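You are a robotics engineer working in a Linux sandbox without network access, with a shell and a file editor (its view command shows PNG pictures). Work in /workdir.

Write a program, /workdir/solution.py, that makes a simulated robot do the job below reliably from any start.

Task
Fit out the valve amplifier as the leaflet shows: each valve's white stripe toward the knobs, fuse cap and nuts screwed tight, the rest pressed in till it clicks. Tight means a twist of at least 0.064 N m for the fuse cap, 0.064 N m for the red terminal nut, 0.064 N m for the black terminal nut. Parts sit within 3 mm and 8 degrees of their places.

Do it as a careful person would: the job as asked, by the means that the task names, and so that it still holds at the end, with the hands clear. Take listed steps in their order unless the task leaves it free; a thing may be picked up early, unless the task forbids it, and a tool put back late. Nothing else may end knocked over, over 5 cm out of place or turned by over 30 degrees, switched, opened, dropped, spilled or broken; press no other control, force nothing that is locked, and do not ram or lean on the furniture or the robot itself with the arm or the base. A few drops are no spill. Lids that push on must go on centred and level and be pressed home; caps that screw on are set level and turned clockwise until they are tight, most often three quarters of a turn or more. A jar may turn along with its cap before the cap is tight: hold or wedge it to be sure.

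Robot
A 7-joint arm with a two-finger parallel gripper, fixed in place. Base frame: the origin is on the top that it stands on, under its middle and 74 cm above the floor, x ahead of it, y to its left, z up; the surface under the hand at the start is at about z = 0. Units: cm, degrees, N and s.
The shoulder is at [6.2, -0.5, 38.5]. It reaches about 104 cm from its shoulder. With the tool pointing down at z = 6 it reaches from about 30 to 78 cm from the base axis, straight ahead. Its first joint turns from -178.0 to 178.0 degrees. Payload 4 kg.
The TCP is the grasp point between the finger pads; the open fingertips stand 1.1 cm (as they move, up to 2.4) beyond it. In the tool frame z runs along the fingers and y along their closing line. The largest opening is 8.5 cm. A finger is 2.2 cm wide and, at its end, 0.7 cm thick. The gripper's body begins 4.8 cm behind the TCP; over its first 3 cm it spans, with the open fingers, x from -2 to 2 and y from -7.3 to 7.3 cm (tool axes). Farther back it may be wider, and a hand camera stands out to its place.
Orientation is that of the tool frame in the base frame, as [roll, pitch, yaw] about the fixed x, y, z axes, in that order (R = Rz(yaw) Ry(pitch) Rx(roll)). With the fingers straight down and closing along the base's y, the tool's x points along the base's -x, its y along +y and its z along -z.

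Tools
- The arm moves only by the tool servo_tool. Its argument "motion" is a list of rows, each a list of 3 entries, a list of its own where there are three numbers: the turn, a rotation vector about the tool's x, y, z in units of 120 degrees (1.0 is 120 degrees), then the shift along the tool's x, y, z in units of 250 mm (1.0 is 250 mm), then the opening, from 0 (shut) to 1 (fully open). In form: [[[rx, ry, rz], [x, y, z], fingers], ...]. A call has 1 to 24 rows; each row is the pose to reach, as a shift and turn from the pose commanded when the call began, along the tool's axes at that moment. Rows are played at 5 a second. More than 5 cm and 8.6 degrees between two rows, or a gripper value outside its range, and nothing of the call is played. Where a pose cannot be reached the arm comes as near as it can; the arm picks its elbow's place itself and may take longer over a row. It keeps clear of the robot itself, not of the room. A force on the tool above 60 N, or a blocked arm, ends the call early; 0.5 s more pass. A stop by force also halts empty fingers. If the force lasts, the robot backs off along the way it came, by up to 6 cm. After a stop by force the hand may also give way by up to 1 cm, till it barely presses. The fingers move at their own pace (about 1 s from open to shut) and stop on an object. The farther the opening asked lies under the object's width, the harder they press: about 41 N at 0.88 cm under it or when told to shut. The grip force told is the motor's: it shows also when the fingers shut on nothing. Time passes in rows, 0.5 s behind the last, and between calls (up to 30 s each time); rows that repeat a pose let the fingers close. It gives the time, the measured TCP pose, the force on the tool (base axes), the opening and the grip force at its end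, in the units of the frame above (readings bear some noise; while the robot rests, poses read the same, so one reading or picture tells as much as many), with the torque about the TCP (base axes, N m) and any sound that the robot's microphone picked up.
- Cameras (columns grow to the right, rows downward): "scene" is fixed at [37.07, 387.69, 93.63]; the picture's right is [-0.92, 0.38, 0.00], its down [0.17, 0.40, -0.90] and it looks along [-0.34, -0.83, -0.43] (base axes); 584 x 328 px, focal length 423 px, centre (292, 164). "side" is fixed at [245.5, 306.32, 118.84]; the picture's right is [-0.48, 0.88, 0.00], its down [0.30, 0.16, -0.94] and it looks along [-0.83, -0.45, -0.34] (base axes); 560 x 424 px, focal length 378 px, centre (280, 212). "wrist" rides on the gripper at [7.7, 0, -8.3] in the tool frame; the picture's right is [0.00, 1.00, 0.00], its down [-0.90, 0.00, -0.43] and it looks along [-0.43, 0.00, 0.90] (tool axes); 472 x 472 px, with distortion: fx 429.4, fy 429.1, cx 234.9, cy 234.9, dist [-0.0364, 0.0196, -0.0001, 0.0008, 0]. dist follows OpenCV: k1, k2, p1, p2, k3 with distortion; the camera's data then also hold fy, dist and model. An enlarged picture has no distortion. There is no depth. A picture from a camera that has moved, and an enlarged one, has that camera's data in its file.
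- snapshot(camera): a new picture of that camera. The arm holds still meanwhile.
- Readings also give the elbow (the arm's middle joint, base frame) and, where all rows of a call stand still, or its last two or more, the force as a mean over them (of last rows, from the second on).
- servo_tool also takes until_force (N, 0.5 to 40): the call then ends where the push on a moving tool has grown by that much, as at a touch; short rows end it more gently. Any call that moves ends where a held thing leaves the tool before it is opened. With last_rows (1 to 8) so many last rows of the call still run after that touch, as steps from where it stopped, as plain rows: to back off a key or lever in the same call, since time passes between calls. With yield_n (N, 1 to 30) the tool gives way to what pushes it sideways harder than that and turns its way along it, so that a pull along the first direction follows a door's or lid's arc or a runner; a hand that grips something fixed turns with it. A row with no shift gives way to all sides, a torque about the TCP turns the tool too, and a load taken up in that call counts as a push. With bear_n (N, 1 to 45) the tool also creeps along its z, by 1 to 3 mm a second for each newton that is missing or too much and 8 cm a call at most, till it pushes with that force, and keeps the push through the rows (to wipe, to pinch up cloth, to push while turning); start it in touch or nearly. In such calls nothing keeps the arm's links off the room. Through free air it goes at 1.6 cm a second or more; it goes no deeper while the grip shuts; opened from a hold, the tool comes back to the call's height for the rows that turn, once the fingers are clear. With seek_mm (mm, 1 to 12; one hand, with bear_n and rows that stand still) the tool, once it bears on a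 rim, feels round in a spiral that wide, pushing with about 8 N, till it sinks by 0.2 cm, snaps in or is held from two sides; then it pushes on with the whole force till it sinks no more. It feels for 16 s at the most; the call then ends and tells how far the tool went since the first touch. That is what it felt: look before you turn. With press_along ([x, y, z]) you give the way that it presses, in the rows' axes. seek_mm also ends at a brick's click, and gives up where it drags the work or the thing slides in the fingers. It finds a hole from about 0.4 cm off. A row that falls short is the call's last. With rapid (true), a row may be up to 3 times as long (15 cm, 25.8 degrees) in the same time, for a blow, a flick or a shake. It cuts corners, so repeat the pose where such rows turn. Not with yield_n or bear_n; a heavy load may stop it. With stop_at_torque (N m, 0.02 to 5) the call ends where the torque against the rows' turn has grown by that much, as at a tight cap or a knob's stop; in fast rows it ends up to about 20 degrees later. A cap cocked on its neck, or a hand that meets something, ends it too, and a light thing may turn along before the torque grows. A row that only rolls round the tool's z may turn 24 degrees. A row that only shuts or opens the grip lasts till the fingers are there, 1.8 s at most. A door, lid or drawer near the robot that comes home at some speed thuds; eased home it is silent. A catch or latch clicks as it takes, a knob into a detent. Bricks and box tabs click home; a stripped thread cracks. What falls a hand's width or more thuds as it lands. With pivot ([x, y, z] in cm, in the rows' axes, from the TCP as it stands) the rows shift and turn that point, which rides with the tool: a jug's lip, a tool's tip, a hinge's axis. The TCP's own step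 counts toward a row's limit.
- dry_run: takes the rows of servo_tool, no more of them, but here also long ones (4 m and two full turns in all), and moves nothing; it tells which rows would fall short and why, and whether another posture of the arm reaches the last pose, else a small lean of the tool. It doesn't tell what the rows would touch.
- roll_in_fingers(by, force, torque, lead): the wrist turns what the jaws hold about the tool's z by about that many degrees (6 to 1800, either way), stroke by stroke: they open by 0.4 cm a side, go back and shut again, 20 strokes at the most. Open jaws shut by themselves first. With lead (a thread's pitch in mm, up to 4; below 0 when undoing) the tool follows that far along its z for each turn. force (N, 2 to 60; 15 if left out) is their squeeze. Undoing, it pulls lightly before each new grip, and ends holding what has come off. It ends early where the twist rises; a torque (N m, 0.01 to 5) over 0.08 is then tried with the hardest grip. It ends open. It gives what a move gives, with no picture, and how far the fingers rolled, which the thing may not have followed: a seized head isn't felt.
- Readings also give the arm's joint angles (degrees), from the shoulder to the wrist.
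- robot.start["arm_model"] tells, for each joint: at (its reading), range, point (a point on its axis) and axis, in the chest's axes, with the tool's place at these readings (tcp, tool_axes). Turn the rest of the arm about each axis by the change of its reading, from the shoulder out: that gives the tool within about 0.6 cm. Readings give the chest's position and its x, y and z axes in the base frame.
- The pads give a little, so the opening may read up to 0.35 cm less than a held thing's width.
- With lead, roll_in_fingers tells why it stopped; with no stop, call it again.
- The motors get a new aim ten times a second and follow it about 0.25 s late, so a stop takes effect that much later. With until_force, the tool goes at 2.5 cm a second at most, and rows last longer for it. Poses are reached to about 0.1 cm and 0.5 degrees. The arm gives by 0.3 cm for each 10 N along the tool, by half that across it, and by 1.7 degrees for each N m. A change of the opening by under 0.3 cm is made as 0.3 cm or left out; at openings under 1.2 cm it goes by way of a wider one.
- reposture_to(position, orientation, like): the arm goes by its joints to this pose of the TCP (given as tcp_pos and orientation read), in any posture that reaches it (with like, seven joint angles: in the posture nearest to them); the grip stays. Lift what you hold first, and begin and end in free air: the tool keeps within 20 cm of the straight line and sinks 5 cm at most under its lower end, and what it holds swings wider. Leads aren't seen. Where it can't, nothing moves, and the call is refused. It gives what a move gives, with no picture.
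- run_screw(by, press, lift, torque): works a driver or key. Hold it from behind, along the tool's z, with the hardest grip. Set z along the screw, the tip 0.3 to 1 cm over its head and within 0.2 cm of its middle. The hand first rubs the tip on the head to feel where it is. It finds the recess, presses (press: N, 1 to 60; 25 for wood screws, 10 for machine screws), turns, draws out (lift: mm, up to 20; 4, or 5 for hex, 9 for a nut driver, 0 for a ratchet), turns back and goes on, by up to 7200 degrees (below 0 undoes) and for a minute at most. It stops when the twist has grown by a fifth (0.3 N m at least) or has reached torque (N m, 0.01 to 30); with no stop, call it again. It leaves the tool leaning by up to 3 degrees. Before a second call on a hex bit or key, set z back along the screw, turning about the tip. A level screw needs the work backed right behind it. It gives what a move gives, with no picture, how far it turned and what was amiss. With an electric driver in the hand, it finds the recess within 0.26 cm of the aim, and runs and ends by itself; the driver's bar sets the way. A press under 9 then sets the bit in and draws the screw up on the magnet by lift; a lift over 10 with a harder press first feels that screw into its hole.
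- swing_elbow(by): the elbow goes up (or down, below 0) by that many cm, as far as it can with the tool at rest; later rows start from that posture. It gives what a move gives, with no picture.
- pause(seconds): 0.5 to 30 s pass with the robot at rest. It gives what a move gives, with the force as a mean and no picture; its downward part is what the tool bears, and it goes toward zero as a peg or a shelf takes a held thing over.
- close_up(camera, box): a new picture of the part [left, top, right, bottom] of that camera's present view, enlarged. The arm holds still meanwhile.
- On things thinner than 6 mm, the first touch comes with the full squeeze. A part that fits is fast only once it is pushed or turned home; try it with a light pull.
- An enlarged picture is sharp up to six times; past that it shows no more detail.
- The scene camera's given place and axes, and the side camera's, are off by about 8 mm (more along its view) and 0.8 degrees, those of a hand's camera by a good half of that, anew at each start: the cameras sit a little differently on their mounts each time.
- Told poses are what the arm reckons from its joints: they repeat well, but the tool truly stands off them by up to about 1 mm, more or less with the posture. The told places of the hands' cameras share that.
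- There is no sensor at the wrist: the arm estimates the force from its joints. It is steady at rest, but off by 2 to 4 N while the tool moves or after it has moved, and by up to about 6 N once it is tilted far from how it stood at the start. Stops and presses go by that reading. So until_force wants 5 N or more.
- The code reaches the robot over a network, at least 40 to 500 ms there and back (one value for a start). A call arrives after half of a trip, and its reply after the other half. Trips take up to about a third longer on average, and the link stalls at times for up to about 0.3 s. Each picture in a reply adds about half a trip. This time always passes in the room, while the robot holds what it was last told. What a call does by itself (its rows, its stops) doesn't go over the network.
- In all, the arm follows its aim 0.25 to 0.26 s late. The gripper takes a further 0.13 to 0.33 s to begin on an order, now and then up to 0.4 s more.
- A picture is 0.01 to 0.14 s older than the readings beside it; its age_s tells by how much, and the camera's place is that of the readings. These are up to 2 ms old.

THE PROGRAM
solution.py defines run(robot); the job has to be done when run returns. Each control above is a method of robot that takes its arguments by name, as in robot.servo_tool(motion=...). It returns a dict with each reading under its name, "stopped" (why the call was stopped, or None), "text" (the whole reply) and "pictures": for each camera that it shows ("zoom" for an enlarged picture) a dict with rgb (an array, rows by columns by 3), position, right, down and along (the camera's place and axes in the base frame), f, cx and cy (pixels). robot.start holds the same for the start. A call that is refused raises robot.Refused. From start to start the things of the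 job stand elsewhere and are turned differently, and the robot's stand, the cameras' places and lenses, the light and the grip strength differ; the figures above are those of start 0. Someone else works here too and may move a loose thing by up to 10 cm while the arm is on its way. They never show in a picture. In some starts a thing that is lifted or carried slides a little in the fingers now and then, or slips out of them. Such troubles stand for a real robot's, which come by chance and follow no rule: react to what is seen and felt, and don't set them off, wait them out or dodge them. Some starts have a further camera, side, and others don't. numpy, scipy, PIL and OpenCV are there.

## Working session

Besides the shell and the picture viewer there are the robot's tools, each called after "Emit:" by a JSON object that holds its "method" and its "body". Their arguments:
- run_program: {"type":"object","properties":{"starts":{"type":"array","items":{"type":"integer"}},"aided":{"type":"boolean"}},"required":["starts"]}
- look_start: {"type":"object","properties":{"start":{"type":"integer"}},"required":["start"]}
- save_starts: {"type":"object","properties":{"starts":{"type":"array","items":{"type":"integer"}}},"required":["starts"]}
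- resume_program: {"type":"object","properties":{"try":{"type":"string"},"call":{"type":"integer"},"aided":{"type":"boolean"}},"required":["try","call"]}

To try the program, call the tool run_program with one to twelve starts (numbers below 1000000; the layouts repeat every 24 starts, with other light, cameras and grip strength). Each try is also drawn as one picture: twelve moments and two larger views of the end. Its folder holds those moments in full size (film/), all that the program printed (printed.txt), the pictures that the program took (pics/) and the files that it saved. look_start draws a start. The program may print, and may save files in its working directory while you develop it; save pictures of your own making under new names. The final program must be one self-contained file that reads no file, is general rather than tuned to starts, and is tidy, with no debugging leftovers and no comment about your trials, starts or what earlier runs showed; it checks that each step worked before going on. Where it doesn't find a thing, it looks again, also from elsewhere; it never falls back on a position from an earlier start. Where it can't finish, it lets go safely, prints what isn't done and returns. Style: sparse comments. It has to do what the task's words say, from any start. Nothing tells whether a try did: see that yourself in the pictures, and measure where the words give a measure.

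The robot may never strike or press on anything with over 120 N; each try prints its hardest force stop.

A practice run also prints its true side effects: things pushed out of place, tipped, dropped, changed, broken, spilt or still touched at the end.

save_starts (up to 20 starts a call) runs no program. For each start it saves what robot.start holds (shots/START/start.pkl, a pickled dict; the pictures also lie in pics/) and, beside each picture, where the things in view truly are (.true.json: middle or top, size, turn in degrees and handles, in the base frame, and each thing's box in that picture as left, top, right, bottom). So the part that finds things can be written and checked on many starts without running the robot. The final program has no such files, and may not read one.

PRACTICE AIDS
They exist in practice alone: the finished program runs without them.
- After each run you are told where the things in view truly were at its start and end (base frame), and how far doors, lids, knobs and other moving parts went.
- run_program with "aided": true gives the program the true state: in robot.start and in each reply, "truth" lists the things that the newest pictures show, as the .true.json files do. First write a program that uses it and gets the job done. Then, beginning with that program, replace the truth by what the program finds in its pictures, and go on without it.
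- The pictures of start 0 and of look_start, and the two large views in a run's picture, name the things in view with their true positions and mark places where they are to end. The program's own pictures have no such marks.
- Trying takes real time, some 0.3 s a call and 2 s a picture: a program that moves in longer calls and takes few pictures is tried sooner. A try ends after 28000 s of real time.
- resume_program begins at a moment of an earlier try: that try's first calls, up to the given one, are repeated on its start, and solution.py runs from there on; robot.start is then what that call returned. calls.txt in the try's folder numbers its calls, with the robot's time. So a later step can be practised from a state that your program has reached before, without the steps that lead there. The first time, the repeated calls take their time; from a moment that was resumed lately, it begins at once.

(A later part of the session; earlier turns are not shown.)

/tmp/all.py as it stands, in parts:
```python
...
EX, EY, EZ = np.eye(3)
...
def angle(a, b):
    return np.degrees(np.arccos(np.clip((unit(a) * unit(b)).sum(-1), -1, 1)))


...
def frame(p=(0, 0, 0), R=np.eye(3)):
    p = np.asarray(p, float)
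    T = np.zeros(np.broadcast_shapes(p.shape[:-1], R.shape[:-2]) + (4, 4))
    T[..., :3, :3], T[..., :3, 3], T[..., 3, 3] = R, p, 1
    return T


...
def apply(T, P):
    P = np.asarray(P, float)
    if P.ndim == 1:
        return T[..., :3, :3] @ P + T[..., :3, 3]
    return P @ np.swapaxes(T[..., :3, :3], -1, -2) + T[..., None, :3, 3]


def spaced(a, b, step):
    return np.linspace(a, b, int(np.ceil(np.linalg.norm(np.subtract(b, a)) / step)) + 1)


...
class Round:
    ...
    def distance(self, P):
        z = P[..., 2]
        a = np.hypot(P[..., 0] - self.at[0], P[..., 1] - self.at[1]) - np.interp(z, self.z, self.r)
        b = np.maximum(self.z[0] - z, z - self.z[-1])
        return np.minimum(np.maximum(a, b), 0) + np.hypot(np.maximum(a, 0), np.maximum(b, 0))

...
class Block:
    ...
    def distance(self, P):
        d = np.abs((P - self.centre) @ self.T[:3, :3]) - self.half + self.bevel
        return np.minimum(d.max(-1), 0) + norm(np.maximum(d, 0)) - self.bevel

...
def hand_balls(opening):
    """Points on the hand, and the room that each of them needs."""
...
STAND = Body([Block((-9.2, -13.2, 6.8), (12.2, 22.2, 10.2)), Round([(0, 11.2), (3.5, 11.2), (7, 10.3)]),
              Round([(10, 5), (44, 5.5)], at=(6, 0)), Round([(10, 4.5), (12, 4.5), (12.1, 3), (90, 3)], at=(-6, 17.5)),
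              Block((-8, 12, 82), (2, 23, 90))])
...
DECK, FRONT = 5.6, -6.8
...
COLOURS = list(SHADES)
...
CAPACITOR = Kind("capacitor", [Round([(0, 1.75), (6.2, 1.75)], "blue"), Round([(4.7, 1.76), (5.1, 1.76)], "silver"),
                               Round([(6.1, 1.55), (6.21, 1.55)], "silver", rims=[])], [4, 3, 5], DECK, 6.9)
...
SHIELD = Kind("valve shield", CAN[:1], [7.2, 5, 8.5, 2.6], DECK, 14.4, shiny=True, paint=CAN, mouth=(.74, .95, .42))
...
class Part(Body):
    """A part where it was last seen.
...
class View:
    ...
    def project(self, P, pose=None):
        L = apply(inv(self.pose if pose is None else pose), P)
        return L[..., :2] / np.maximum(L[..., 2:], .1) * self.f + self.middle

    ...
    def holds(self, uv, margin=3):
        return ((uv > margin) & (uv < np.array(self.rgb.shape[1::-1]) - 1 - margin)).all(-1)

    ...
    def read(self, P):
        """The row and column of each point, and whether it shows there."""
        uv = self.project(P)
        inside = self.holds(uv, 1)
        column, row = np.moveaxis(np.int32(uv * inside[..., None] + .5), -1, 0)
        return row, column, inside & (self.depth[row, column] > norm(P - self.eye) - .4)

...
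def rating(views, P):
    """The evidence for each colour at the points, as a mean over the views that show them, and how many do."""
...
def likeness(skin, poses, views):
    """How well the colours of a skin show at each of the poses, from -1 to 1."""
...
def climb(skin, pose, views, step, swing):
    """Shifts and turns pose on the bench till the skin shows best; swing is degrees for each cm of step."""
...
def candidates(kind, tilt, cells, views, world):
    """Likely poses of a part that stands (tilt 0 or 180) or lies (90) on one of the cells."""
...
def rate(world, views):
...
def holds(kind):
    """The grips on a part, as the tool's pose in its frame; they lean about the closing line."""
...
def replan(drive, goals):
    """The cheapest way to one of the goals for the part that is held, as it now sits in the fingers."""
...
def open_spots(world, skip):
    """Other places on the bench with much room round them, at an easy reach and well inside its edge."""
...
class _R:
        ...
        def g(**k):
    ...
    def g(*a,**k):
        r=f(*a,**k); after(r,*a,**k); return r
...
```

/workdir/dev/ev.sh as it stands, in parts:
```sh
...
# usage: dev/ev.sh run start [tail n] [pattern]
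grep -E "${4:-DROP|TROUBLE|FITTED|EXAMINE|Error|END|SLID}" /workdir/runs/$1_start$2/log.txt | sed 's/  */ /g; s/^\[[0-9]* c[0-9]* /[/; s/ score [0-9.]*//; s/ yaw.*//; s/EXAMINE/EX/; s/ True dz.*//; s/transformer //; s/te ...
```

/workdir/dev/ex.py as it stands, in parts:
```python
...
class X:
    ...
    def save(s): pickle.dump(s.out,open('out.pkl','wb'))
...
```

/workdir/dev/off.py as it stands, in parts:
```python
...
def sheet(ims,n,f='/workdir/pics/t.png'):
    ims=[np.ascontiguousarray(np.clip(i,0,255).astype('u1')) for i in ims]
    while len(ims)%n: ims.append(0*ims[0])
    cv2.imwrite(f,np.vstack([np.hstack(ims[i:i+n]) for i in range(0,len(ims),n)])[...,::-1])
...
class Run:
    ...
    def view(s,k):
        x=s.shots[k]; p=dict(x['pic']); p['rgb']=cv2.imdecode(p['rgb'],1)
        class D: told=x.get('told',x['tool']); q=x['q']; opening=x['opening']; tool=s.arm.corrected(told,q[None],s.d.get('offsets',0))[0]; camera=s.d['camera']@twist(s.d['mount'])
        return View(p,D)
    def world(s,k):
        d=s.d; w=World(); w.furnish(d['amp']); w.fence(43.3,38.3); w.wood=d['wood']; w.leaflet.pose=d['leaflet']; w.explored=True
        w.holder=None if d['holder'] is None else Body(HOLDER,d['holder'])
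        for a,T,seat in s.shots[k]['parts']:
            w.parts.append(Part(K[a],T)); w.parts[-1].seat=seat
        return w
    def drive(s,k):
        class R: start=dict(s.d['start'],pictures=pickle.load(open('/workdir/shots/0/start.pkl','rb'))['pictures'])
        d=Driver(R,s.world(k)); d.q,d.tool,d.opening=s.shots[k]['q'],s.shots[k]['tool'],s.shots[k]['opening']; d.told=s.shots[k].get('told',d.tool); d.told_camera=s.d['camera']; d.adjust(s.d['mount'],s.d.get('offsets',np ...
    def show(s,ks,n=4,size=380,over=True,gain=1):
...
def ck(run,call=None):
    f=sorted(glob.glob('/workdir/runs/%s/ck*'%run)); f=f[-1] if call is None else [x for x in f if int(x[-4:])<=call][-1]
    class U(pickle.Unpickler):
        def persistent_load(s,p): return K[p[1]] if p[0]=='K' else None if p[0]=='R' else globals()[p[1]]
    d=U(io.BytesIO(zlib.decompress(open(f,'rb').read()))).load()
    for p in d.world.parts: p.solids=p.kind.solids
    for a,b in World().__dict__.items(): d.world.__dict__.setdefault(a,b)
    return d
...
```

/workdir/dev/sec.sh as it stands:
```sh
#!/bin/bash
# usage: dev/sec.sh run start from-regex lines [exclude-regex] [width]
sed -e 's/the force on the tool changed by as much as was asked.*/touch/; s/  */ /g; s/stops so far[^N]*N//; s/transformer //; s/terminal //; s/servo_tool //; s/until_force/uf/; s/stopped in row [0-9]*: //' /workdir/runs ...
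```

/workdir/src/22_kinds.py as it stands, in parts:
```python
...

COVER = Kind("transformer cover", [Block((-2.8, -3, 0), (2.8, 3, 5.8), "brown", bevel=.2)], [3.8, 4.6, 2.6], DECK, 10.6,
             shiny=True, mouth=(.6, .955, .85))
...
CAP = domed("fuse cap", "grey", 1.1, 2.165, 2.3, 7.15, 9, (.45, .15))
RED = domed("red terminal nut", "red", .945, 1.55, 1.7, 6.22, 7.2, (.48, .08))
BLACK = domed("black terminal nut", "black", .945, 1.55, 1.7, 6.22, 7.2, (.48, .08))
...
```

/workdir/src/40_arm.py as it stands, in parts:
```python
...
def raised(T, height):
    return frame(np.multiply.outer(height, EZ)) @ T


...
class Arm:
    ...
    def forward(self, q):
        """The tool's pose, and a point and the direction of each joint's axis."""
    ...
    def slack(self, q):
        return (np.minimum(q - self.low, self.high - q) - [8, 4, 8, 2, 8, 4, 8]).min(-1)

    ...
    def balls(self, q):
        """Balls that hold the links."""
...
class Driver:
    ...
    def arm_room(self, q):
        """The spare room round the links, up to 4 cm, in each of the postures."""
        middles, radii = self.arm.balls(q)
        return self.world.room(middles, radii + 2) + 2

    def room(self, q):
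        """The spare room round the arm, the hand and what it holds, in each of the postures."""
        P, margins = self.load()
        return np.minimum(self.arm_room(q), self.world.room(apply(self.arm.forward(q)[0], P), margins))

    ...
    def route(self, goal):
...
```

```bash
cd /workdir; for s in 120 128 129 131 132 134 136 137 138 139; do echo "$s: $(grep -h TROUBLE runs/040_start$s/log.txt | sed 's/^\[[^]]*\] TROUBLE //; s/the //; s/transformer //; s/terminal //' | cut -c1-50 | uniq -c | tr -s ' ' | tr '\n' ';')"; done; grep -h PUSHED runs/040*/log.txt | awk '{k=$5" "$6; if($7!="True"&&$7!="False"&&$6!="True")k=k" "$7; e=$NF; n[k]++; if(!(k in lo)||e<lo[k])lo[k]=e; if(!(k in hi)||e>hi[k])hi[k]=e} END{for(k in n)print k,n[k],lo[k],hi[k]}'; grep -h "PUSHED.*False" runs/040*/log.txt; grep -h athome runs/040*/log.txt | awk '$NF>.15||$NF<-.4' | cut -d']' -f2
```

```text
120:  1 fuse cap isn't tight;
128:  1 cover slipped out; 1 capacitor slipped out; 1 red nut isn't tight;
129:  1 cover has moved;
131:  1 capacitor slipped out; 1 capacitor has moved; 4 no free way there; 1 capacitor slipped out; 6 no way to grip capacitor;
132:  1 red nut slipped out;
134:  2 something is in way; 1 valve shield doesn't go in;
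136:  1 fuse cap has moved; 1 stopped in row 7: arm was blocked (upper arm on so; 2 valve shield slipped out;
137: 
138:  1 cover has moved; 2 capacitor slipped out; 1 fuse cap isn't tight; 1 valve shield slipped out;
139:  1 fuse slipped out; 1 part slid in the fingers; 1 small valve slipped out;
valve shield 7 -0.12 -0.03
small valve 8 -0.16 -0.11
large knob 8 -0.24 -0.17
transformer cover 8 -0.13 -0.05
capacitor True 9 -0.12 -0.04
lamp lens 8 -0.29 -0.21
large valve 6 -0.16 -0.11
medium valve 3 -0.13 -0.12
small knob 8 -0.21 -0.14
   athome valve shield True -0.5
   athome small valve True -0.43
   athome large valve True 0.23
```

```bash
cd /workdir && dev/sec.sh 040 131 "FITTED capacitor" 22 "press |turned |stripe|amp shift|refit|until_force|uf"; echo; dev/sec.sh 040 132 "FITTED fuse cap" 16 "press |turned |stripe|amp shift|refit|uf"; echo;  dev/sec.sh 040 134 "FITTED valve shield" 40 "press |turned |stripe|amp shift|refit|uf"
```

```text
[c291 p57] FITTED capacitor True dz 0.0 err [-0.04 0.1 0.05] tilt 0.0 0 yaw -89.9 128.0
[c291 p57] STEP capacitor (4, 6.2)
[c296 p59] EXAMINE capacitor [ 17.67 -11.49 1.76] score 1.06 err [-0. -0.02 -0.05] tilt 90.0 90 yaw -179.3 -89.0 False
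[c296 p59] plan 21.4 goal [ 4.89 57.04 0. ] 0 hold [2.46 0. 4.9 ] lean 35/70 open 2.2 2.2
[c296 p59] plan 12.9 goal [ 57.71 -14.42 1.76] 90 hold [2.22 0. 4. ] lean 30/0 open 2.2 2.2
[c300 p60] TROUBLE the capacitor has moved
[c301 p60] STEP capacitor (4, 6.2)
[c306 p62] EXAMINE capacitor [ 17.6 -11.52 1.75] NONE
[c315 p65] EXAMINE capacitor [ 12.57 -17.48 1.76] score 1.08 err [ 0.02 -0.08 -0.07] tilt 90.0 90 yaw 166.1 166.0 False
[c315 p65] plan 25.1 goal [ 6.94 33.04 0. ] 0 hold [2.46 0. 3.9 ] lean 35/70 open 2.2 2.2
[c328 p67] took w 3.39 3.5
[c329 p67] TROUBLE no free way there
[c330 p68] inhand [0. 0. 0.01] 0.48 0.46 815 err [ 0.11 -0.07 0. ] tilt 89.7 90 yaw 132.8 166.0
[c330 p68] replan 3.39
[c334 p68] STEP capacitor (4, 6.2)
[c339 p70] EXAMINE capacitor [ 12.56 -17.75 1.74] score 0.71 err [ 0.04 -0.04 -0.03] tilt 90.0 90 yaw -14.1 166.0 False
[c339 p70] plan 26.9 goal [ 6.94 33.04 0. ] 0 hold [2.46 0. 3.9 ] lean 35/70 open 2.2 2.2
[c352 p72] took w 3.44 3.5
[c353 p72] TROUBLE no free way there
[c354 p73] inhand [0. 0. 0.01] 0.52 0.51 823 err [ 0.05 -0.06 -0.01] tilt 90.0 90 yaw -26.2 166.0
[c354 p73] replan 3.41
[c358 p73] STEP capacitor (4, 6.2)

[c483 p80] FITTED fuse cap True dz 0.0 err [ 0.03 -0.01 -0. ] tilt 0.0 0 yaw -135.0 107.0
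[c483 p80] STEP red nut (9, -6.8)
[c488 p82] EXAMINE red nut [ 4.1 -18.34 0.85] score 1.08 err [-0.04 -0.04 -0.03] tilt 0.0 0 yaw -0.0 160.0 False
[c488 p82] plan 3.7 goal [ 20.65 -13.56 6.22] 0 hold [0.71 0. 3.11] lean 18/17 open 2.2 2.2
[c499 p84] took w 1.88 1.89
[c501 p84] {} [11.73, -18.81, 16.59] F [-1.3, -1.0, -1.5] w 0.73 heard: thud the held thing left the tool; the commanded pose is now the measured one
[c501 p84] TROUBLE the red nut slipped out
[c542 p103] STEP red nut (9, -6.8)
[c618 p139] END

[c1692 p168] FITTED valve shield True dz 0.0 err [0.04 0.03 0.02] tilt 0.0 0 yaw -135.1 -103.0
[c1692 p168] STEP valve shield (13.2, -0.4)
[c1770 p204] END
```

```bash
cd /workdir && export OMP_NUM_THREADS=1; grep -E "REFUSED|dry_run|thud|left the" runs/040_start131/log.txt | sed 's/  */ /g' | cut -c1-200 | head; cat > /tmp/a.py <<'E'
exec(open('/workdir/dev/off.py').read())
R=Run('040_start131'); d=R.drive(67); d.world=ck('040_start131',301).world
d.world.parts=[p for p in d.world.parts if p.seat or p.kind is not CAPACITOR]
s=R.shots[67]; p=Part(CAPACITOR,s['tool']@s['held'][1]); p.grasp=s['held'][1]; p.width=3.5; d.held=p
print(d.q,d.tool[:3,3],d.tool[:3,2],d.room(d.q[None]),d.arm_room(d.q[None]))
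s=R.shots[66]; print(s['q'],s['tool'][:3,3])
E
python3 /tmp/a.py; grep -E "^(32[6-9]|33[0-4]) " runs/040_start131/calls.txt | tr '\n' ';'; echo; grep -B7 -A3 "arm was blocked" runs/040_start136/log.txt | sed 's/  */ /g' | cut -c1-220
```

```text
[381 c180 p44] servo_tool {} [43.46, -16.48, 16.88] F [1.7, -1.0, 0.5] w 2.32 stopped in row 5: the held thing left the tool; the commanded pose is now the measured one
[722 c424 p87] servo_tool {} [12.72, -16.91, 17.41] F [1.3, -1.0, -0.3] w 2.27 heard: thud stopped in row 5: the held thing left the tool; the commanded pose is now the measured one
[-24.   33.   -0.6 139.4  38.7  41.5  67.5] [ 14.04 -17.18  17.47] [-0.54 -0.21 -0.81] [2.] [4.]
[-11.4  61.8  14.9 138.   54.5  13.   46.6] [ 13.97 -17.1    3.91]
326 823.9 s servo_tool;327 826.0 s servo_tool;328 826.4 s close_up;329 828.7 s servo_tool;330 831.0 s close_up;331 834.2 s servo_tool;332 842.4 s servo_tool;333 844.2 s servo_tool;334 846.5 s servo_tool;
[964 c668 p114] amp shift [ 0.04 -0.06 0.01]
[964 c668 p114] free turn [32 28]
[967 c671 p114] servo_tool {'until_force': 7} [14.9, -13.7, 10.18] F [0.5, -1.6, -0.6] w 1.84 stopped in row 3: the force on the tool changed by as much as was asked; the commanded pose now lies on the row's line, as far
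[968 c672 p115] inhand [ 0.02 -0.6 -0.02] 0.5 0.5 490 err [0.13 0.04 0.08] tilt 0.2 0 yaw -167.1 -49.0
[997 c673 p115] servo_tool {'bear_n': 10} [14.92, -13.56, 9.54] F [3.4, -16.8, 4.9] w 1.84 the tool went since the first touch: [-0.05, 0.06, -0.07]
[997 c673 p115] felt in [0.04 0.08 0.37] F [ 3.4 -16.8 4.9] 
[1003 c675 p115] HP hardest press of base, trunk or arm so far: 69 N
[1003 c675 p115] servo_tool {} [14.62, -14.36, 9.51] F [0.2, -1.3, 0.4] w 1.84 out of reach, approached as far as the arm can: row 7 (row 7: the arm would meet the robot's body; short by 0.2 cm and 8.0 degrees) the upper
[1003 c675 p115] TROUBLE stopped in row 7: the arm was blocked (upper arm on something outside); the commanded pose is now the measured one
[1004 c677 p115] STEP red terminal nut (9, -6.8)
[1009 c677 p115] plan 5.4 goal [ 13.59 -13.57 6.28] 0 hold [1.2 0. 2.63] lean 23/23 open 2.2 2.2
[1018 c687 p116] took w 1.84 1.89
```

```bash
cd /workdir && export OMP_NUM_THREADS=1; cat > /tmp/a.py <<'E'
exec(open('/workdir/dev/off.py').read())
R=Run('040_start136'); d=ck('040_start136',670)
for k in (112,113,114,115):
    q=R.shots[k]['q'][None]; m,r=d.arm.balls(q); print(k,q[0],R.shots[k]['tool'][:3,3],'elbow',d.arm.forward(q)[1][0,3])
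    print('   stand',(STAND.distance(m,30)-r)[0].round(1)); print('   world',(d.world.distance(m,30)-r)[0].round(1))
print(d.arm.low,d.arm.high)
R=Run('040_start131'); d=R.drive(67); d.world=ck('040_start131',301).world
d.world.parts=[p for p in d.world.parts if p.seat or p.kind is not CAPACITOR]
s=R.shots[67]; p=Part(CAPACITOR,s['tool']@s['held'][1]); p.grasp=s['held'][1]; p.width=3.5; d.held=p
w=replan(d,[Part(CAPACITOR,frame(x)) for x in open_spots(d.world,None)]); g=w.leaving.posture; print(g,w.leaving.tool[:3,3],d.arm.slack(d.q),d.room(np.array([d.q,g])))
q=spaced(d.q,g,15); print(d.room(q),d.arm.forward(q)[0][:,2,3]); t=time.time(); print(d.route(g),time.time()-t)
E
python3 /tmp/a.py; grep -A1 "^upper\|the upper" runs/040_start136/log.txt | head -1 | cut -c200-500
```

```text
112 [ -65.4   41.3  -25.7  137.  -141.5  -35.9  -25.8] [ 14.54 -14.12  12.17] elbow [ 16.9  -25.29  70.29]
   stand [23.9 20.2 17.6 16.4 19.9 12.3  4.7 23.  23.  14.9 18.9]
   world [23.9 20.2 17.6 16.4 19.9 12.3  4.7 18.4 23.  14.9 18.9]
113 [ -65.4   41.3  -25.7  137.  -141.5  -35.9  -25.8] [ 14.54 -14.12  12.17] elbow [ 16.9  -25.29  70.29]
   stand [23.9 20.2 17.6 16.4 19.9 12.3  4.7 23.  23.  14.9 18.9]
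   world [23.9 20.2 17.6 16.4 19.9 12.3  4.7 18.4 23.  14.9 18.9]
114 [ -50.5   45.   -22.9  141.7 -122.1  -32.5  -30.1] [ 14.77 -13.71  10.2 ] elbow [ 24.33 -23.18  68.42]
   stand [23.5 19.5 16.4 14.8 19.9 12.3  4.7 23.  23.  11.7 17.1]
   world [23.5 19.5 16.4 14.8 19.9 12.3  4.7 23.  23.  11.7 17.1]
115 [ -68.6   45.9  -20.6  136.  -143.5  -29.5  -30.5] [ 14.41 -14.39   9.33] elbow [ 16.4  -28.18  67.94]
   stand [24.  20.6 18.3 17.4 19.9 12.3  4.7 23.  23.  15.7 19.5]
   world [21.7 20.6 18.3 17.4 19.9 12.3  4.7 16.  22.1 15.7 19.5]
[-175. -126. -175.    2. -175. -117. -175.] [175. 126. 175. 145. 175. 117. 175.]
[ -20.72  -65.19 -147.9   115.13 -143.85  -52.33   26.64] [ 4.51 32.4   3.94] 3.5999999999999943 [2. 2.]
[ 2.    2.    2.    2.    2.    2.    2.    2.    1.17  0.63 -0.73 -4.66 -6.34 -4.61 -1.12  2.    2.    2.    2.    2.  ] [17.46 16.78 17.82 20.42 24.28 29.   34.09 39.05 43.44 46.89 49.12 49.94 49.3  47.22 43.83 39.34 34.05 28.33 22.63 17.44]
None 2.854541540145874
and 8.0 degrees) the upper arm leant on something, up to 70 N stopped in row 7: the arm was blocked (upper arm on something outside); the commanded pose is now the measured one
```

```bash
cd /workdir && export OMP_NUM_THREADS=1; cat > /tmp/a.py <<'E'
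exec(open('/workdir/dev/off.py').read())
R=Run('040_start136'); d=ck('040_start136',670)
P,m=hand_balls(1.8)
for k in (113,114,115):
  s=R.shots[k]
  for dz in (0,-.66):
    T=raised(s['told'],dz); W=apply(T,P); g=STAND.distance(W); i=g.argmin(); print(k,dz,T[:3,3],'gap',g[i].round(2),'margin',m[i],'pt',P[i],W[i])
print([ (t['name'],t['centre']) for t in R.shots[114]['truth'] if 'red' in t['name']], apply(d.world.amp.pose,(9,FRONT,7)))
R.show([113,114,115],3,420,over=False)
E
python3 /tmp/a.py; grep -E "TROUBLE|STEP" runs/040_start134/log.txt | grep -B1 TROUBLE | cut -c1-90;  grep -B4 "in the way" runs/040_start134/log.txt | sed 's/  */ /g' | cut -c1-150
```

```text
113 0 [ 14.67 -14.15  12.16] gap 0.8 margin 0.1 pt [ 1.1  -0.9   2.45] [ 12.49 -13.92  10.37]
113 -0.66 [ 14.67 -14.15  11.5 ] gap 0.78 margin 0.1 pt [ 1.1  -0.9   2.45] [ 12.49 -13.92   9.71]
114 0 [ 14.9  -13.7   10.18] gap 0.73 margin 0.1 pt [1.1  0.9  2.45] [ 12.93 -12.72   8.4 ]
114 -0.66 [ 14.9  -13.7    9.52] gap 0.73 margin 0.1 pt [1.1  0.9  2.45] [ 12.93 -12.72   7.74]
115 0 [ 14.54 -14.44   9.32] gap 0.56 margin 0.1 pt [ 1.1  -0.9   2.45] [ 12.5  -13.67   7.52]
115 -0.66 [ 14.54 -14.44   8.66] gap 0.56 margin 0.1 pt [ 1.1  -0.9   2.45] [ 12.5  -13.67   6.86]
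[('red terminal nut', [13.5, -13.7, 8.1])] [ 13.59 -13.57   7.06]
[2149 c1407 p138] STEP valve shield (-13.2, -0.4)
[2181 c1424 p141] TROUBLE something is in the way
[2182 c1425 p141] STEP valve shield (-13.2, -0.4)
[2215 c1440 p144] TROUBLE something is in the way
[2216 c1441 p144] STEP valve shield (-13.2, -0.4)
[2352 c1506 p151] TROUBLE the valve shield doesn't go in
[2168 c1416 p140] EXAMINE valve shield [32.03 27.65 2.05] score 0.91 err [ 0.01 -0.28 -0.08] tilt 90.0 90 yaw -145.0 127.0 False
[2169 c1416 p140] plan 4.7 goal [46.71 32.51 0. ] 0 hold [0.7 0. 7.45] lean 19/70 open 2.2 2.2
[2177 c1420 p141] refit valve shield 0.2 share 0.92 err [-0.16 -0.13 -0.13] tilt 90.0 90 yaw -152.5 127.0
[2181 c1424 p141] servo_tool {'until_force': 10} [33.22, 25.27, 4.73] F [-0.3, -2.1, 0.9] w 6.34 stopped in row 4: the force on the tool changed by as
[2181 c1424 p141] TROUBLE something is in the way
--
[2197 c1430 p143] EXAMINE valve shield [31.64 27.47 1.97] score 1.23 err [-0.2 -0.2 -0.1] tilt 90.0 90 yaw -143.1 127.0 False
[2198 c1430 p143] plan 4.2 goal [46.71 32.51 0. ] 0 hold [-1.16 0. 7.87] lean 30/60 open 2.2 2.2
[2212 c1438 p144] refit valve shield 0.2 share 0.96 err [-0.22 -0.05 -0.11] tilt 90.0 90 yaw -143.0 127.0
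[2215 c1440 p144] servo_tool {'until_force': 10} [33.28, 25.2, 5.11] F [-0.6, -0.1, -0.9] w 6.34 stopped in row 3: the force on the tool changed by as
[2215 c1440 p144] TROUBLE something is in the way
```

View /workdir/pics/t.png

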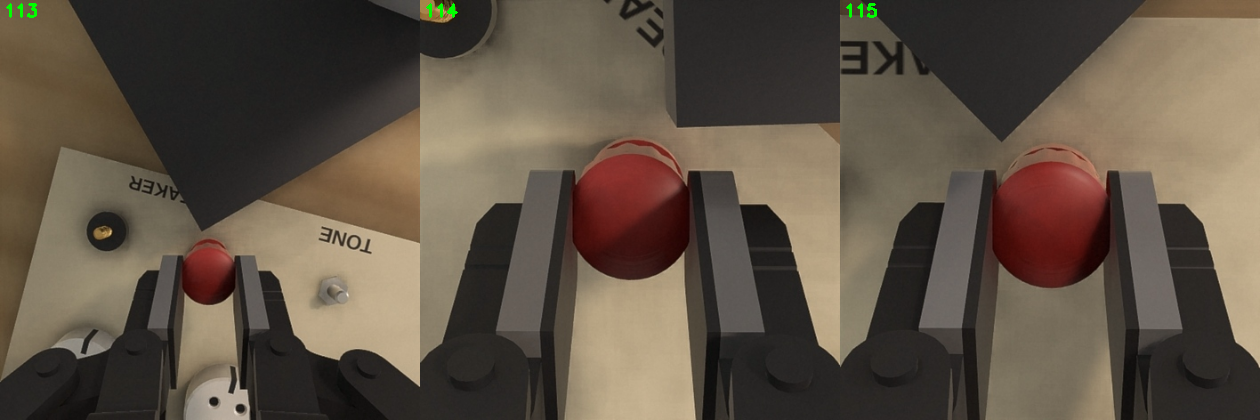

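```bash
cd /workdir && ls runs/040_start136/film | head -30; grep -E "^67[0-6] " runs/040_start136/calls.txt; python3 - <<'E'
from PIL import Image
import glob
f=sorted(glob.glob('/workdir/runs/040_start136/film/*'))
for x in f[:3]+f[-3:]: print(x[-30:],Image.open(x).size)
E
```

```text
00_0s.png
01_80s.png
02_227s.png
03_352s.png
04_540s.png
05_1020s.png
06_1265s.png
07_1729s.png
08_2141s.png
09_2650s.png
10_3614s.png
11_3817s.png
670 1334.3 s servo_tool
671 1335.5 s servo_tool
672 1335.6 s close_up
673 1356.4 s servo_tool
674 1357.4 s servo_tool
675 1360.1 s servo_tool
676 1361.5 s servo_tool
ns/040_start136/film/00_0s.png (640, 400)
s/040_start136/film/01_80s.png (640, 400)
/040_start136/film/02_227s.png (640, 400)
040_start136/film/09_2650s.png (640, 400)
040_start136/film/10_3614s.png (640, 400)
040_start136/film/11_3817s.png (640, 400)
```

```bash
cd /workdir && python3 - <<'E'
from PIL import Image
a=Image.new('RGB',(1280,400))
for i,f in enumerate(('06_1265s','11_3817s')): a.paste(Image.open('/workdir/runs/040_start136/film/%s.png'%f),(640*i,0))
a.save('pics/t.png')
E
```

```text
(no output)
```

View /workdir/pics/t.png

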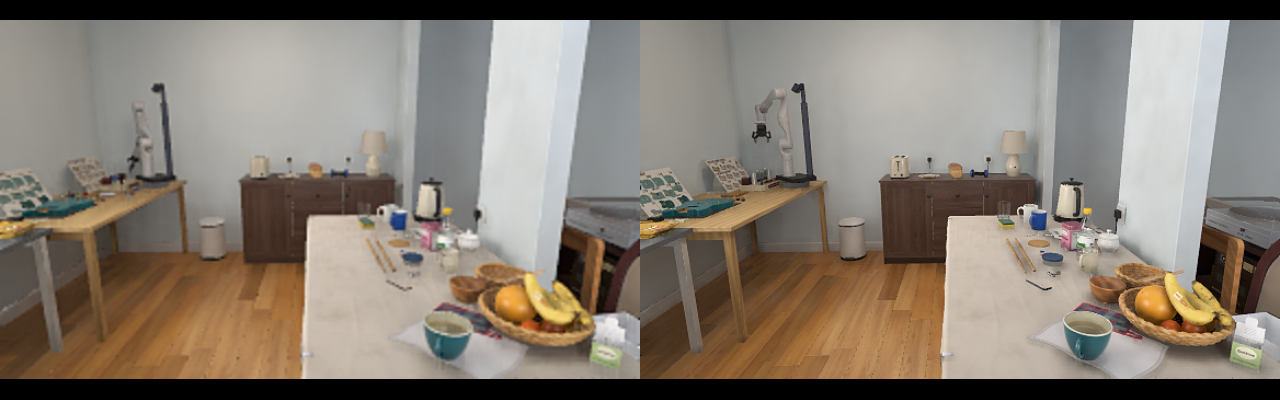

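```bash
cd /workdir && export OMP_NUM_THREADS=1; cat > /tmp/a.py <<'E'
exec(open('/workdir/dev/off.py').read())
R=Run('040_start136')
for k in (112,114,115,116,117): print(k,[(t['name'][:8],t['centre'],t['yaw'],t['tilt']) for t in R.shots[k]['truth'] if 'red' in t['name'] or 'chassis' in t['name']])
R=Run('040_start134')
for k in (137,139,141,144,146,147,149,150,151,152,153,160,165,170): print(k,[(t['centre'],t['tilt']) for t in R.shots[k]['truth'] if 'shield' in t['name']],[(T[:3,3].round(1).tolist(),round(angle(T[:3,2],EZ))) for a,T,s in R.shots[k]['parts'] if 'shield' in a])
E
python3 /tmp/a.py; dev/sec.sh 040 134 "c1441 p144. STEP" 32 "press |turned |stripe|amp shift|refit" 135
```

```text
112 [('red term', [13.5, -13.5, 10.1], -77.0, 0), ('amplifie', [24.7, -12.0, 5.3], -135.0, 0)]
114 [('red term', [13.5, -13.7, 8.1], -49.0, 0), ('amplifie', [24.7, -12.0, 5.3], -135.0, 0)]
115 [('red term', [13.6, -13.6, 7.5], -89.0, 0), ('amplifie', [24.7, -12.0, 5.3], -135.0, 0)]
116 [('red term', [13.6, -13.6, 7.1], -65.0, 0), ('amplifie', [24.7, -12.0, 5.3], -135.0, 0)]
117 [('amplifie', [24.7, -12.0, 5.3], -135.0, 0)]
137 [([31.8, 27.6, 2.1], 90), ([41.0, 19.1, 4.9], 0)] [([34.9, 23.7, 2.0], 90)]
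139 [([31.8, 27.6, 2.1], 90), ([41.0, 19.1, 4.9], 0)] [([34.9, 23.7, 2.0], 90)]
141 [([31.8, 27.6, 2.1], 90), ([41.0, 19.1, 4.9], 0)] [([28.7, 31.4, 2.0], 90)]
144 [([31.8, 27.6, 2.1], 90), ([41.0, 19.1, 4.9], 0)] [([28.6, 31.5, 2.0], 90)]
146 [([31.8, 27.6, 2.1], 90), ([41.0, 19.1, 4.9], 0)] [([34.5, 23.7, 2.0], 90)]
147 [([31.8, 27.6, 2.1], 90), ([41.0, 19.1, 4.9], 0)] []
149 [([37.5, 1.4, 21.2], 179), ([41.0, 19.1, 4.9], 0)] []
150 [([37.3, 1.1, 18.5], 180), ([41.0, 19.1, 4.9], 0)] []
151 [([37.2, 0.7, 18.5], 176), ([41.0, 19.1, 4.9], 0)] []
152 [] [([40.6, -25.6, 5.0], 23)]
153 [] [([40.6, -25.6, 5.0], 23)]
160 [([46.8, 32.5, 5.2], 91), ([41.0, 19.1, 4.9], 0)] []
165 [([37.5, 1.0, 21.4], 1), ([41.0, 19.1, 4.9], 0)] []
170 [([37.3, 1.1, 10.5], 0), ([41.0, 19.1, 4.9], 0)] [([37.3, 1.1, 5.6], 0)]
[c1441 p144] STEP valve shield (-13.2, -0.4)
[c1446 p146] mouth valve shield [0. 1.77] 1
[c1446 p146] EXAMINE valve shield [31.58 27.55 1.99] score 1.24 err [-0.27 -0.02 -0.09] tilt 90.0 90 yaw 37.1 127.0 False
[c1446 p146] plan 6.8 goal [37.34 1.13 5.62] 0 hold [-0.37 0. 7.84] lean 60/29 open 2.2 2.2
[c1465 p148] took w 4.07 4.1
[c1499 p149] inhand [ 0.1 0.83 -0.05] 0.32 0.31 718 err [-0.15 -0.26 0.15] tilt 0.3 179 yaw -90.6 90.0
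[c1504 p150] {'uf': 7} [36.85, 1.16, 21.58] F [0.0, -0.6, 0.7] w 4.07 touch
[c1505 p151] inhand [ 0.01 0.3 -0. ] 0.32 0.31 718 err [-0.17 -0.2 0.18] tilt 0.4 180 yaw -90.6 90.0
[c1506 p151] {'bear_n': 10} [36.77, 0.71, 21.51] F [4.0, 3.1, 4.0] w 4.07 the tool went since the first touch: [-0.14, -0.47, -0.09]
[c1506 p151] TROUBLE the valve shield doesn't go in
[c1507 p152] inhand [0.09 2.47 0.14] 0.34 0.32 718 err [-0.11 -0.2 0.11] tilt 1.5 176 yaw -91.9 89.0
[c1507 p152] replan 0.89
[c1509 p152] {} [38.12, -23.65, 38.46] F [1.3, 0.4, -0.1] w 4.07 heard: pop
[c1510 p152] {'uf': 6} [37.97, -23.55, 12.25] F [-0.9, 3.6, 2.0] w 4.07 touch
[c1512 p152] STEP capacitor (4, 6.2)
[c1530 p152] PUSHED capacitor True excess -0.07
[c1534 p153] FITTED capacitor True dz 0.0 [ 29.83 -15.69 8.72] 0.0
[c1534 p153] STEP valve shield (-13.2, -0.4)
[c1539 p155] EXAMINE valve shield [ 39.04 -24.49 9.55] NONE
[c1545 p158] mouth valve shield [0. 2.28] 1
[c1545 p158] EXAMINE valve shield [ 37.15 -23.1 4.9 ] score 0.3 [ 37.42 -23.54 4.91] 180.0 False
[c1545 p158] plan 8.0 goal [49.16 28.27 2.05] 90 hold [0.95 0. 1.65] lean 44/45 open 1.2 2.2
[c1558 p160] took w 4.07 4.1
[c1593 p161] inhand [ 0.02 0.6 -0.03] 0.44 0.44 705 err [-0.14 0.02 -0.09] tilt 90.1 91 yaw -150.2 -151.0
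[c1597 p161] {'uf': 6} [48.18, 29.76, 2.84] F [0.1, -0.2, -0.1] w 4.07 touch
[c1599 p161] STEP valve shield (-13.2, -0.4)
[c1604 p163] mouth valve shield [1.8 0. ] 1
[c1604 p163] EXAMINE valve shield [46.69 32.54 1.94] score 1.1 err [-0.12 0.02 -0.03] tilt 90.0 90 yaw -149.6 -150.0 False
[c1604 p163] plan 5.1 goal [37.34 1.13 5.62] 0 hold [-0.37 0. 7.84] lean 60/30 open 2.2 2.2
[c1621 p165] took w 4.07 4.1
[c1658 p166] inhand [ 0.06 0. -0.06] 0.51 0.51 717 err [-0.17 0.09 -0.05] tilt 0.3 1 yaw 164.6 -103.0
[c1663 p167] {'uf': 7} [37.07, 1.01, 13.62] F [0.5, -0.9, -2.1] w 4.07 touch
```

```bash
cd /workdir && export OMP_NUM_THREADS=1; cat > /tmp/a.py <<'E'
exec(open('/workdir/dev/off.py').read())
R=Run('040_start134'); ims=[]; T=frame((42.3,18.8,0)); w=R.world(26); views=[]
for k in range(8,26):
    v=R.view(k); uv=v.project(apply(T,EZ*5))
    if v.holds(uv,10):
        c=cv2.getRectSubPix(v.rgb,(150,150),tuple(map(float,uv))); ims.append(cv2.resize(c,(260,260),interpolation=cv2.INTER_CUBIC)); views.append(v)
w.parts=[]; rate(w,views)
p,s=climb(SHIELD.skin,T,views,.5,0); print(p[:3,3],s,[likeness(SHIELD.skin,p[None],[v]).round(2) for v in views])
print([ (f.middle,round(f.score,2)) for f in candidates(SHIELD,0,np.where(w.open_bench[...,None],w.cells,-1000),views,w)])
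print(rating(views,np.array([[42.3,18.8,9.8*.85]]))[0].round(2),COLOURS)
sheet(ims,5)
E
python3 /tmp/a.py; grep KNOWN runs/040_start134/log.txt | cut -c120-900
```

```text
[42.05 18.8   0.  ] 0.5908985616121103 [array([0.4]), array([0.38]), array([0.4]), array([0.35]), array([0.42]), array([0.2])]
[(array([58.68,  0.63,  4.9 ]), np.float64(0.13)), (array([70.8 , -7.62,  4.9 ]), np.float64(0.03)), (array([ 46.98, -11.68,   4.9 ]), np.float64(0.02)), (array([70.8 , -9.64,  4.9 ]), np.float64(0.03)), (array([30.05, 28.82,  4.9 ]), np.float64(-0.03)), (array([48.18, -7.09,  4.9 ]), np.float64(0.0))]
[[-1.   -1.   -1.   -0.89 -0.74 -0.75 -0.4  -0.33 -0.03 -0.41  0.32]] ['red', 'blue', 'green', 'brown', 'grey', 'black', 'silver', 'glass', 'dark', 'deck', 'wood']
, np.float64(38.4)] [('fuse', [45.0, 9.0, 2.0], 0, 1.0), ('transformer cover', [18.0, -36.0, 3.0], 0, 0.91), ('valve shield', [32.0, 28.0, 2.0], 90, 0.93), ('transformer cover', [24.0, -48.0, 3.0], 0, 0.83), ('capacitor', [10.0, -22.0, 2.0], 90, 0.93), ('capacitor', [38.0, -18.0, 2.0], 90, 0.87), ('large valve', [23.0, 15.0, 2.0], 86, 0.87), ('large valve', [69.0, -6.0, 2.0], 86, 0.82), ('medium valve', [40.0, 10.0, 5.0], 0, 0.79), ('small valve', [40.0, 36.0, 1.0], 91, 0.8), ('small valve', [50.0, -1.0, 1.0], 91, 0.68), ('large knob', [10.0, -40.0, 1.0], 0, 0.9), ('fuse cap', [3.0, -39.0, 1.0], 0, 0.88), ('small knob', [32.0, -24.0, 1.0], 0, 0.85), ('red terminal nut', [-3.0, -23.0, 1.0], 0, 0.89), ('black terminal nut', [-1.0, -31.0, 1.0], 0, 0.78), ('lamp lens', [66.0
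```

View /workdir/pics/t.png

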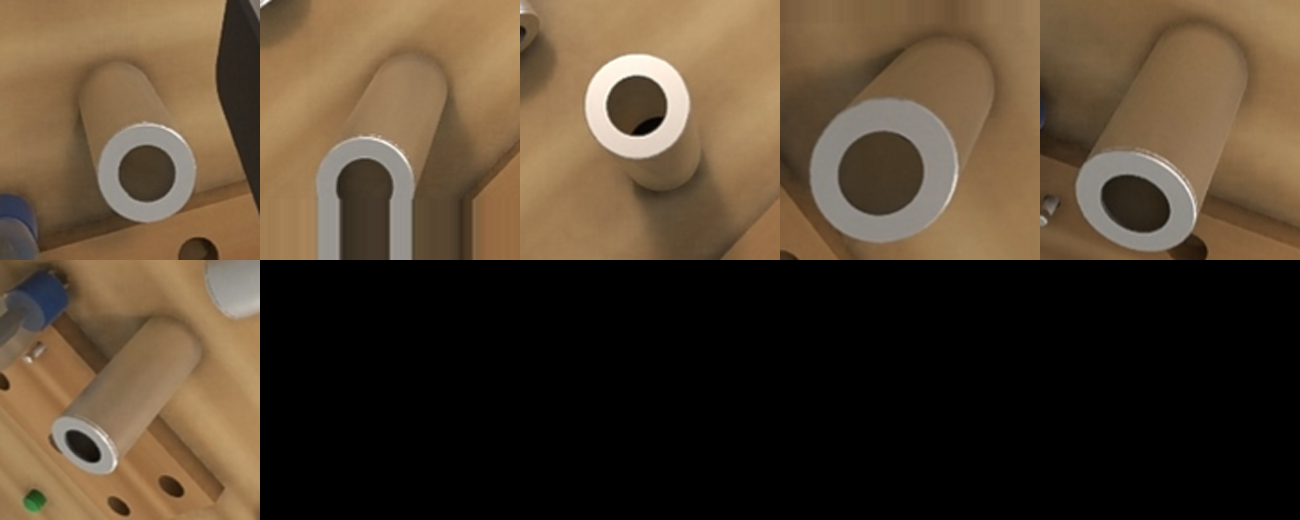

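```bash
cd /workdir && export OMP_NUM_THREADS=1; python3 - <<'E'
import glob,re,collections
exp={'transformer cover':2,'capacitor':2,'fuse':1,'fuse cap':1,'red terminal nut':1,'black terminal nut':1,'lamp lens':1,'large knob':1,'small knob':1,'small valve':2,'valve shield':2,'medium valve':1,'large valve':2}
n=0
for f in sorted(glob.glob('/workdir/runs/0[234][0-9]_*/log.txt')):
    for l in open(f):
        if 'KNOWN' in l:
            n+=1; it=re.findall(r"\('([a-z ]+)', \[([^\]]*)\], (\d+), ([\d.]+)\)",l); c=collections.Counter(i[0] for i in it)
            d={k:(c[k]-v,[i[3] for i in it if i[0]==k]) for k,v in exp.items() if c[k]!=v}
            low=[(i[0],i[3]) for i in it if float(i[3])<.5 and i[0] not in d]
            if d or low: print(f.split('/')[3],d,low)
print(n)
E
cat dev/tdet.py
```

```text
021_start9 {'fuse cap': (-1, []), 'black terminal nut': (1, ['0.77', '0.39'])} []
023_start0 {'fuse cap': (-1, []), 'black terminal nut': (1, ['0.63', '0.44'])} [('large valve', '0.43')]
023_start1 {'fuse cap': (-1, []), 'black terminal nut': (1, ['0.8', '0.35'])} []
023_start2 {'black terminal nut': (1, ['0.72', '0.35'])} [('large valve', '0.38')]
023_start4 {'fuse cap': (-1, []), 'black terminal nut': (1, ['0.74', '0.67']), 'valve shield': (1, ['0.92', '0.91', '0.75']), 'large valve': (-1, ['0.86'])} []
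023_start6 {'fuse cap': (-1, []), 'black terminal nut': (1, ['0.66', '0.5'])} []
023_start7 {'fuse cap': (-1, []), 'black terminal nut': (1, ['0.83', '0.68'])} []
028_start24 {'fuse cap': (-1, []), 'black terminal nut': (1, ['0.62', '0.54'])} [('large valve', '0.45')]
028_start29 {'fuse cap': (-1, []), 'black terminal nut': (1, ['0.72', '0.51'])} [('large valve', '0.37')]
028_start31 {'fuse cap': (-1, []), 'black terminal nut': (1, ['0.79', '0.6'])} []
028_start33 {'black terminal nut': (1, ['0.77', '0.45']), 'medium valve': (1, ['0.75', '0.71']), 'large valve': (-1, ['0.66'])} [('fuse cap', '0.48')]
028_start35 {'fuse cap': (-1, []), 'black terminal nut': (1, ['0.78', '0.71'])} []
028_start37 {'valve shield': (1, ['0.88', '0.84', '0.53']), 'large valve': (-1, ['0.5'])} []
028_start38 {'fuse cap': (-1, []), 'black terminal nut': (1, ['0.69', '0.55']), 'valve shield': (-1, ['0.92'])} []
030_start49 {'medium valve': (1, ['0.88', '0.31'])} []
030_start53 {} [('large valve', '0.44')]
032_start36 {} [('small knob', '0.44')]
032_start39 {'capacitor': (-1, ['0.87'])} []
032_start40 {'valve shield': (1, ['0.95', '0.92', '0.71'])} []
032_start43 {} [('large valve', '0.41')]
036_start34 {'large valve': (1, ['0.82', '0.75', '0.64'])} []
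039_start101 {} [('large valve', '0.43')]
039_start103 {'fuse cap': (-1, []), 'black terminal nut': (1, ['0.82', '0.81'])} []
039_start106 {'transformer cover': (1, ['0.91', '0.88', '0.43']), 'small valve': (1, ['0.87', '0.85', '0.32'])} []
039_start111 {'small valve': (1, ['0.77', '0.59', '0.32'])} []
040_start134 {'valve shield': (-1, ['0.93'])} []
040_start136 {} [('small valve', '0.4')]
53
exec(open('/workdir/dev/off.py').read())
TP=pickle.load(open('/workdir/dev/truepose.pkl','rb'))
if os.environ.get('OLD'):
    for k in SHADES: SHADES[k]=SHADES[k][:1]
for r in sys.argv[1:]:
    R=Run(r); n=int(r.split('start')[1])%24; w=R.world(0); w.parts=[]; w.holder=None
    N=next(i for i,s in enumerate(R.shots) if s['parts']); V=[R.view(k) for k in [0,1,2,*range(8,N)]]
    rate(w,V); find_holder(w,V); rescan(w,V,np.zeros(3),200); parts=[p for p in w.parts if p.kind is not FUSE]; o=[]; lo=[]
    for a,T in TP[n]:
        t=Part(K[a],T)
        if a=='fuse': continue
        c=[p for p in parts if p.kind is t.kind and norm(p.middle-t.middle)<1.2 and abs(min(p.tilt,180-p.tilt)-min(t.tilt,180-t.tilt))<15]
        if c: parts.remove(c[0]); lo.append((round(float(c[0].score),2),a[:9]))
        else: o.append(('MISS',a,t.middle.round().tolist()))
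    print(r[4:],sorted(lo)[:1],o,[(p.kind.name,apply(inv(w.amp.pose),p.middle).round().tolist(),round(p.tilt),round(float(p.score),2)) for p in parts],flush=True)
```

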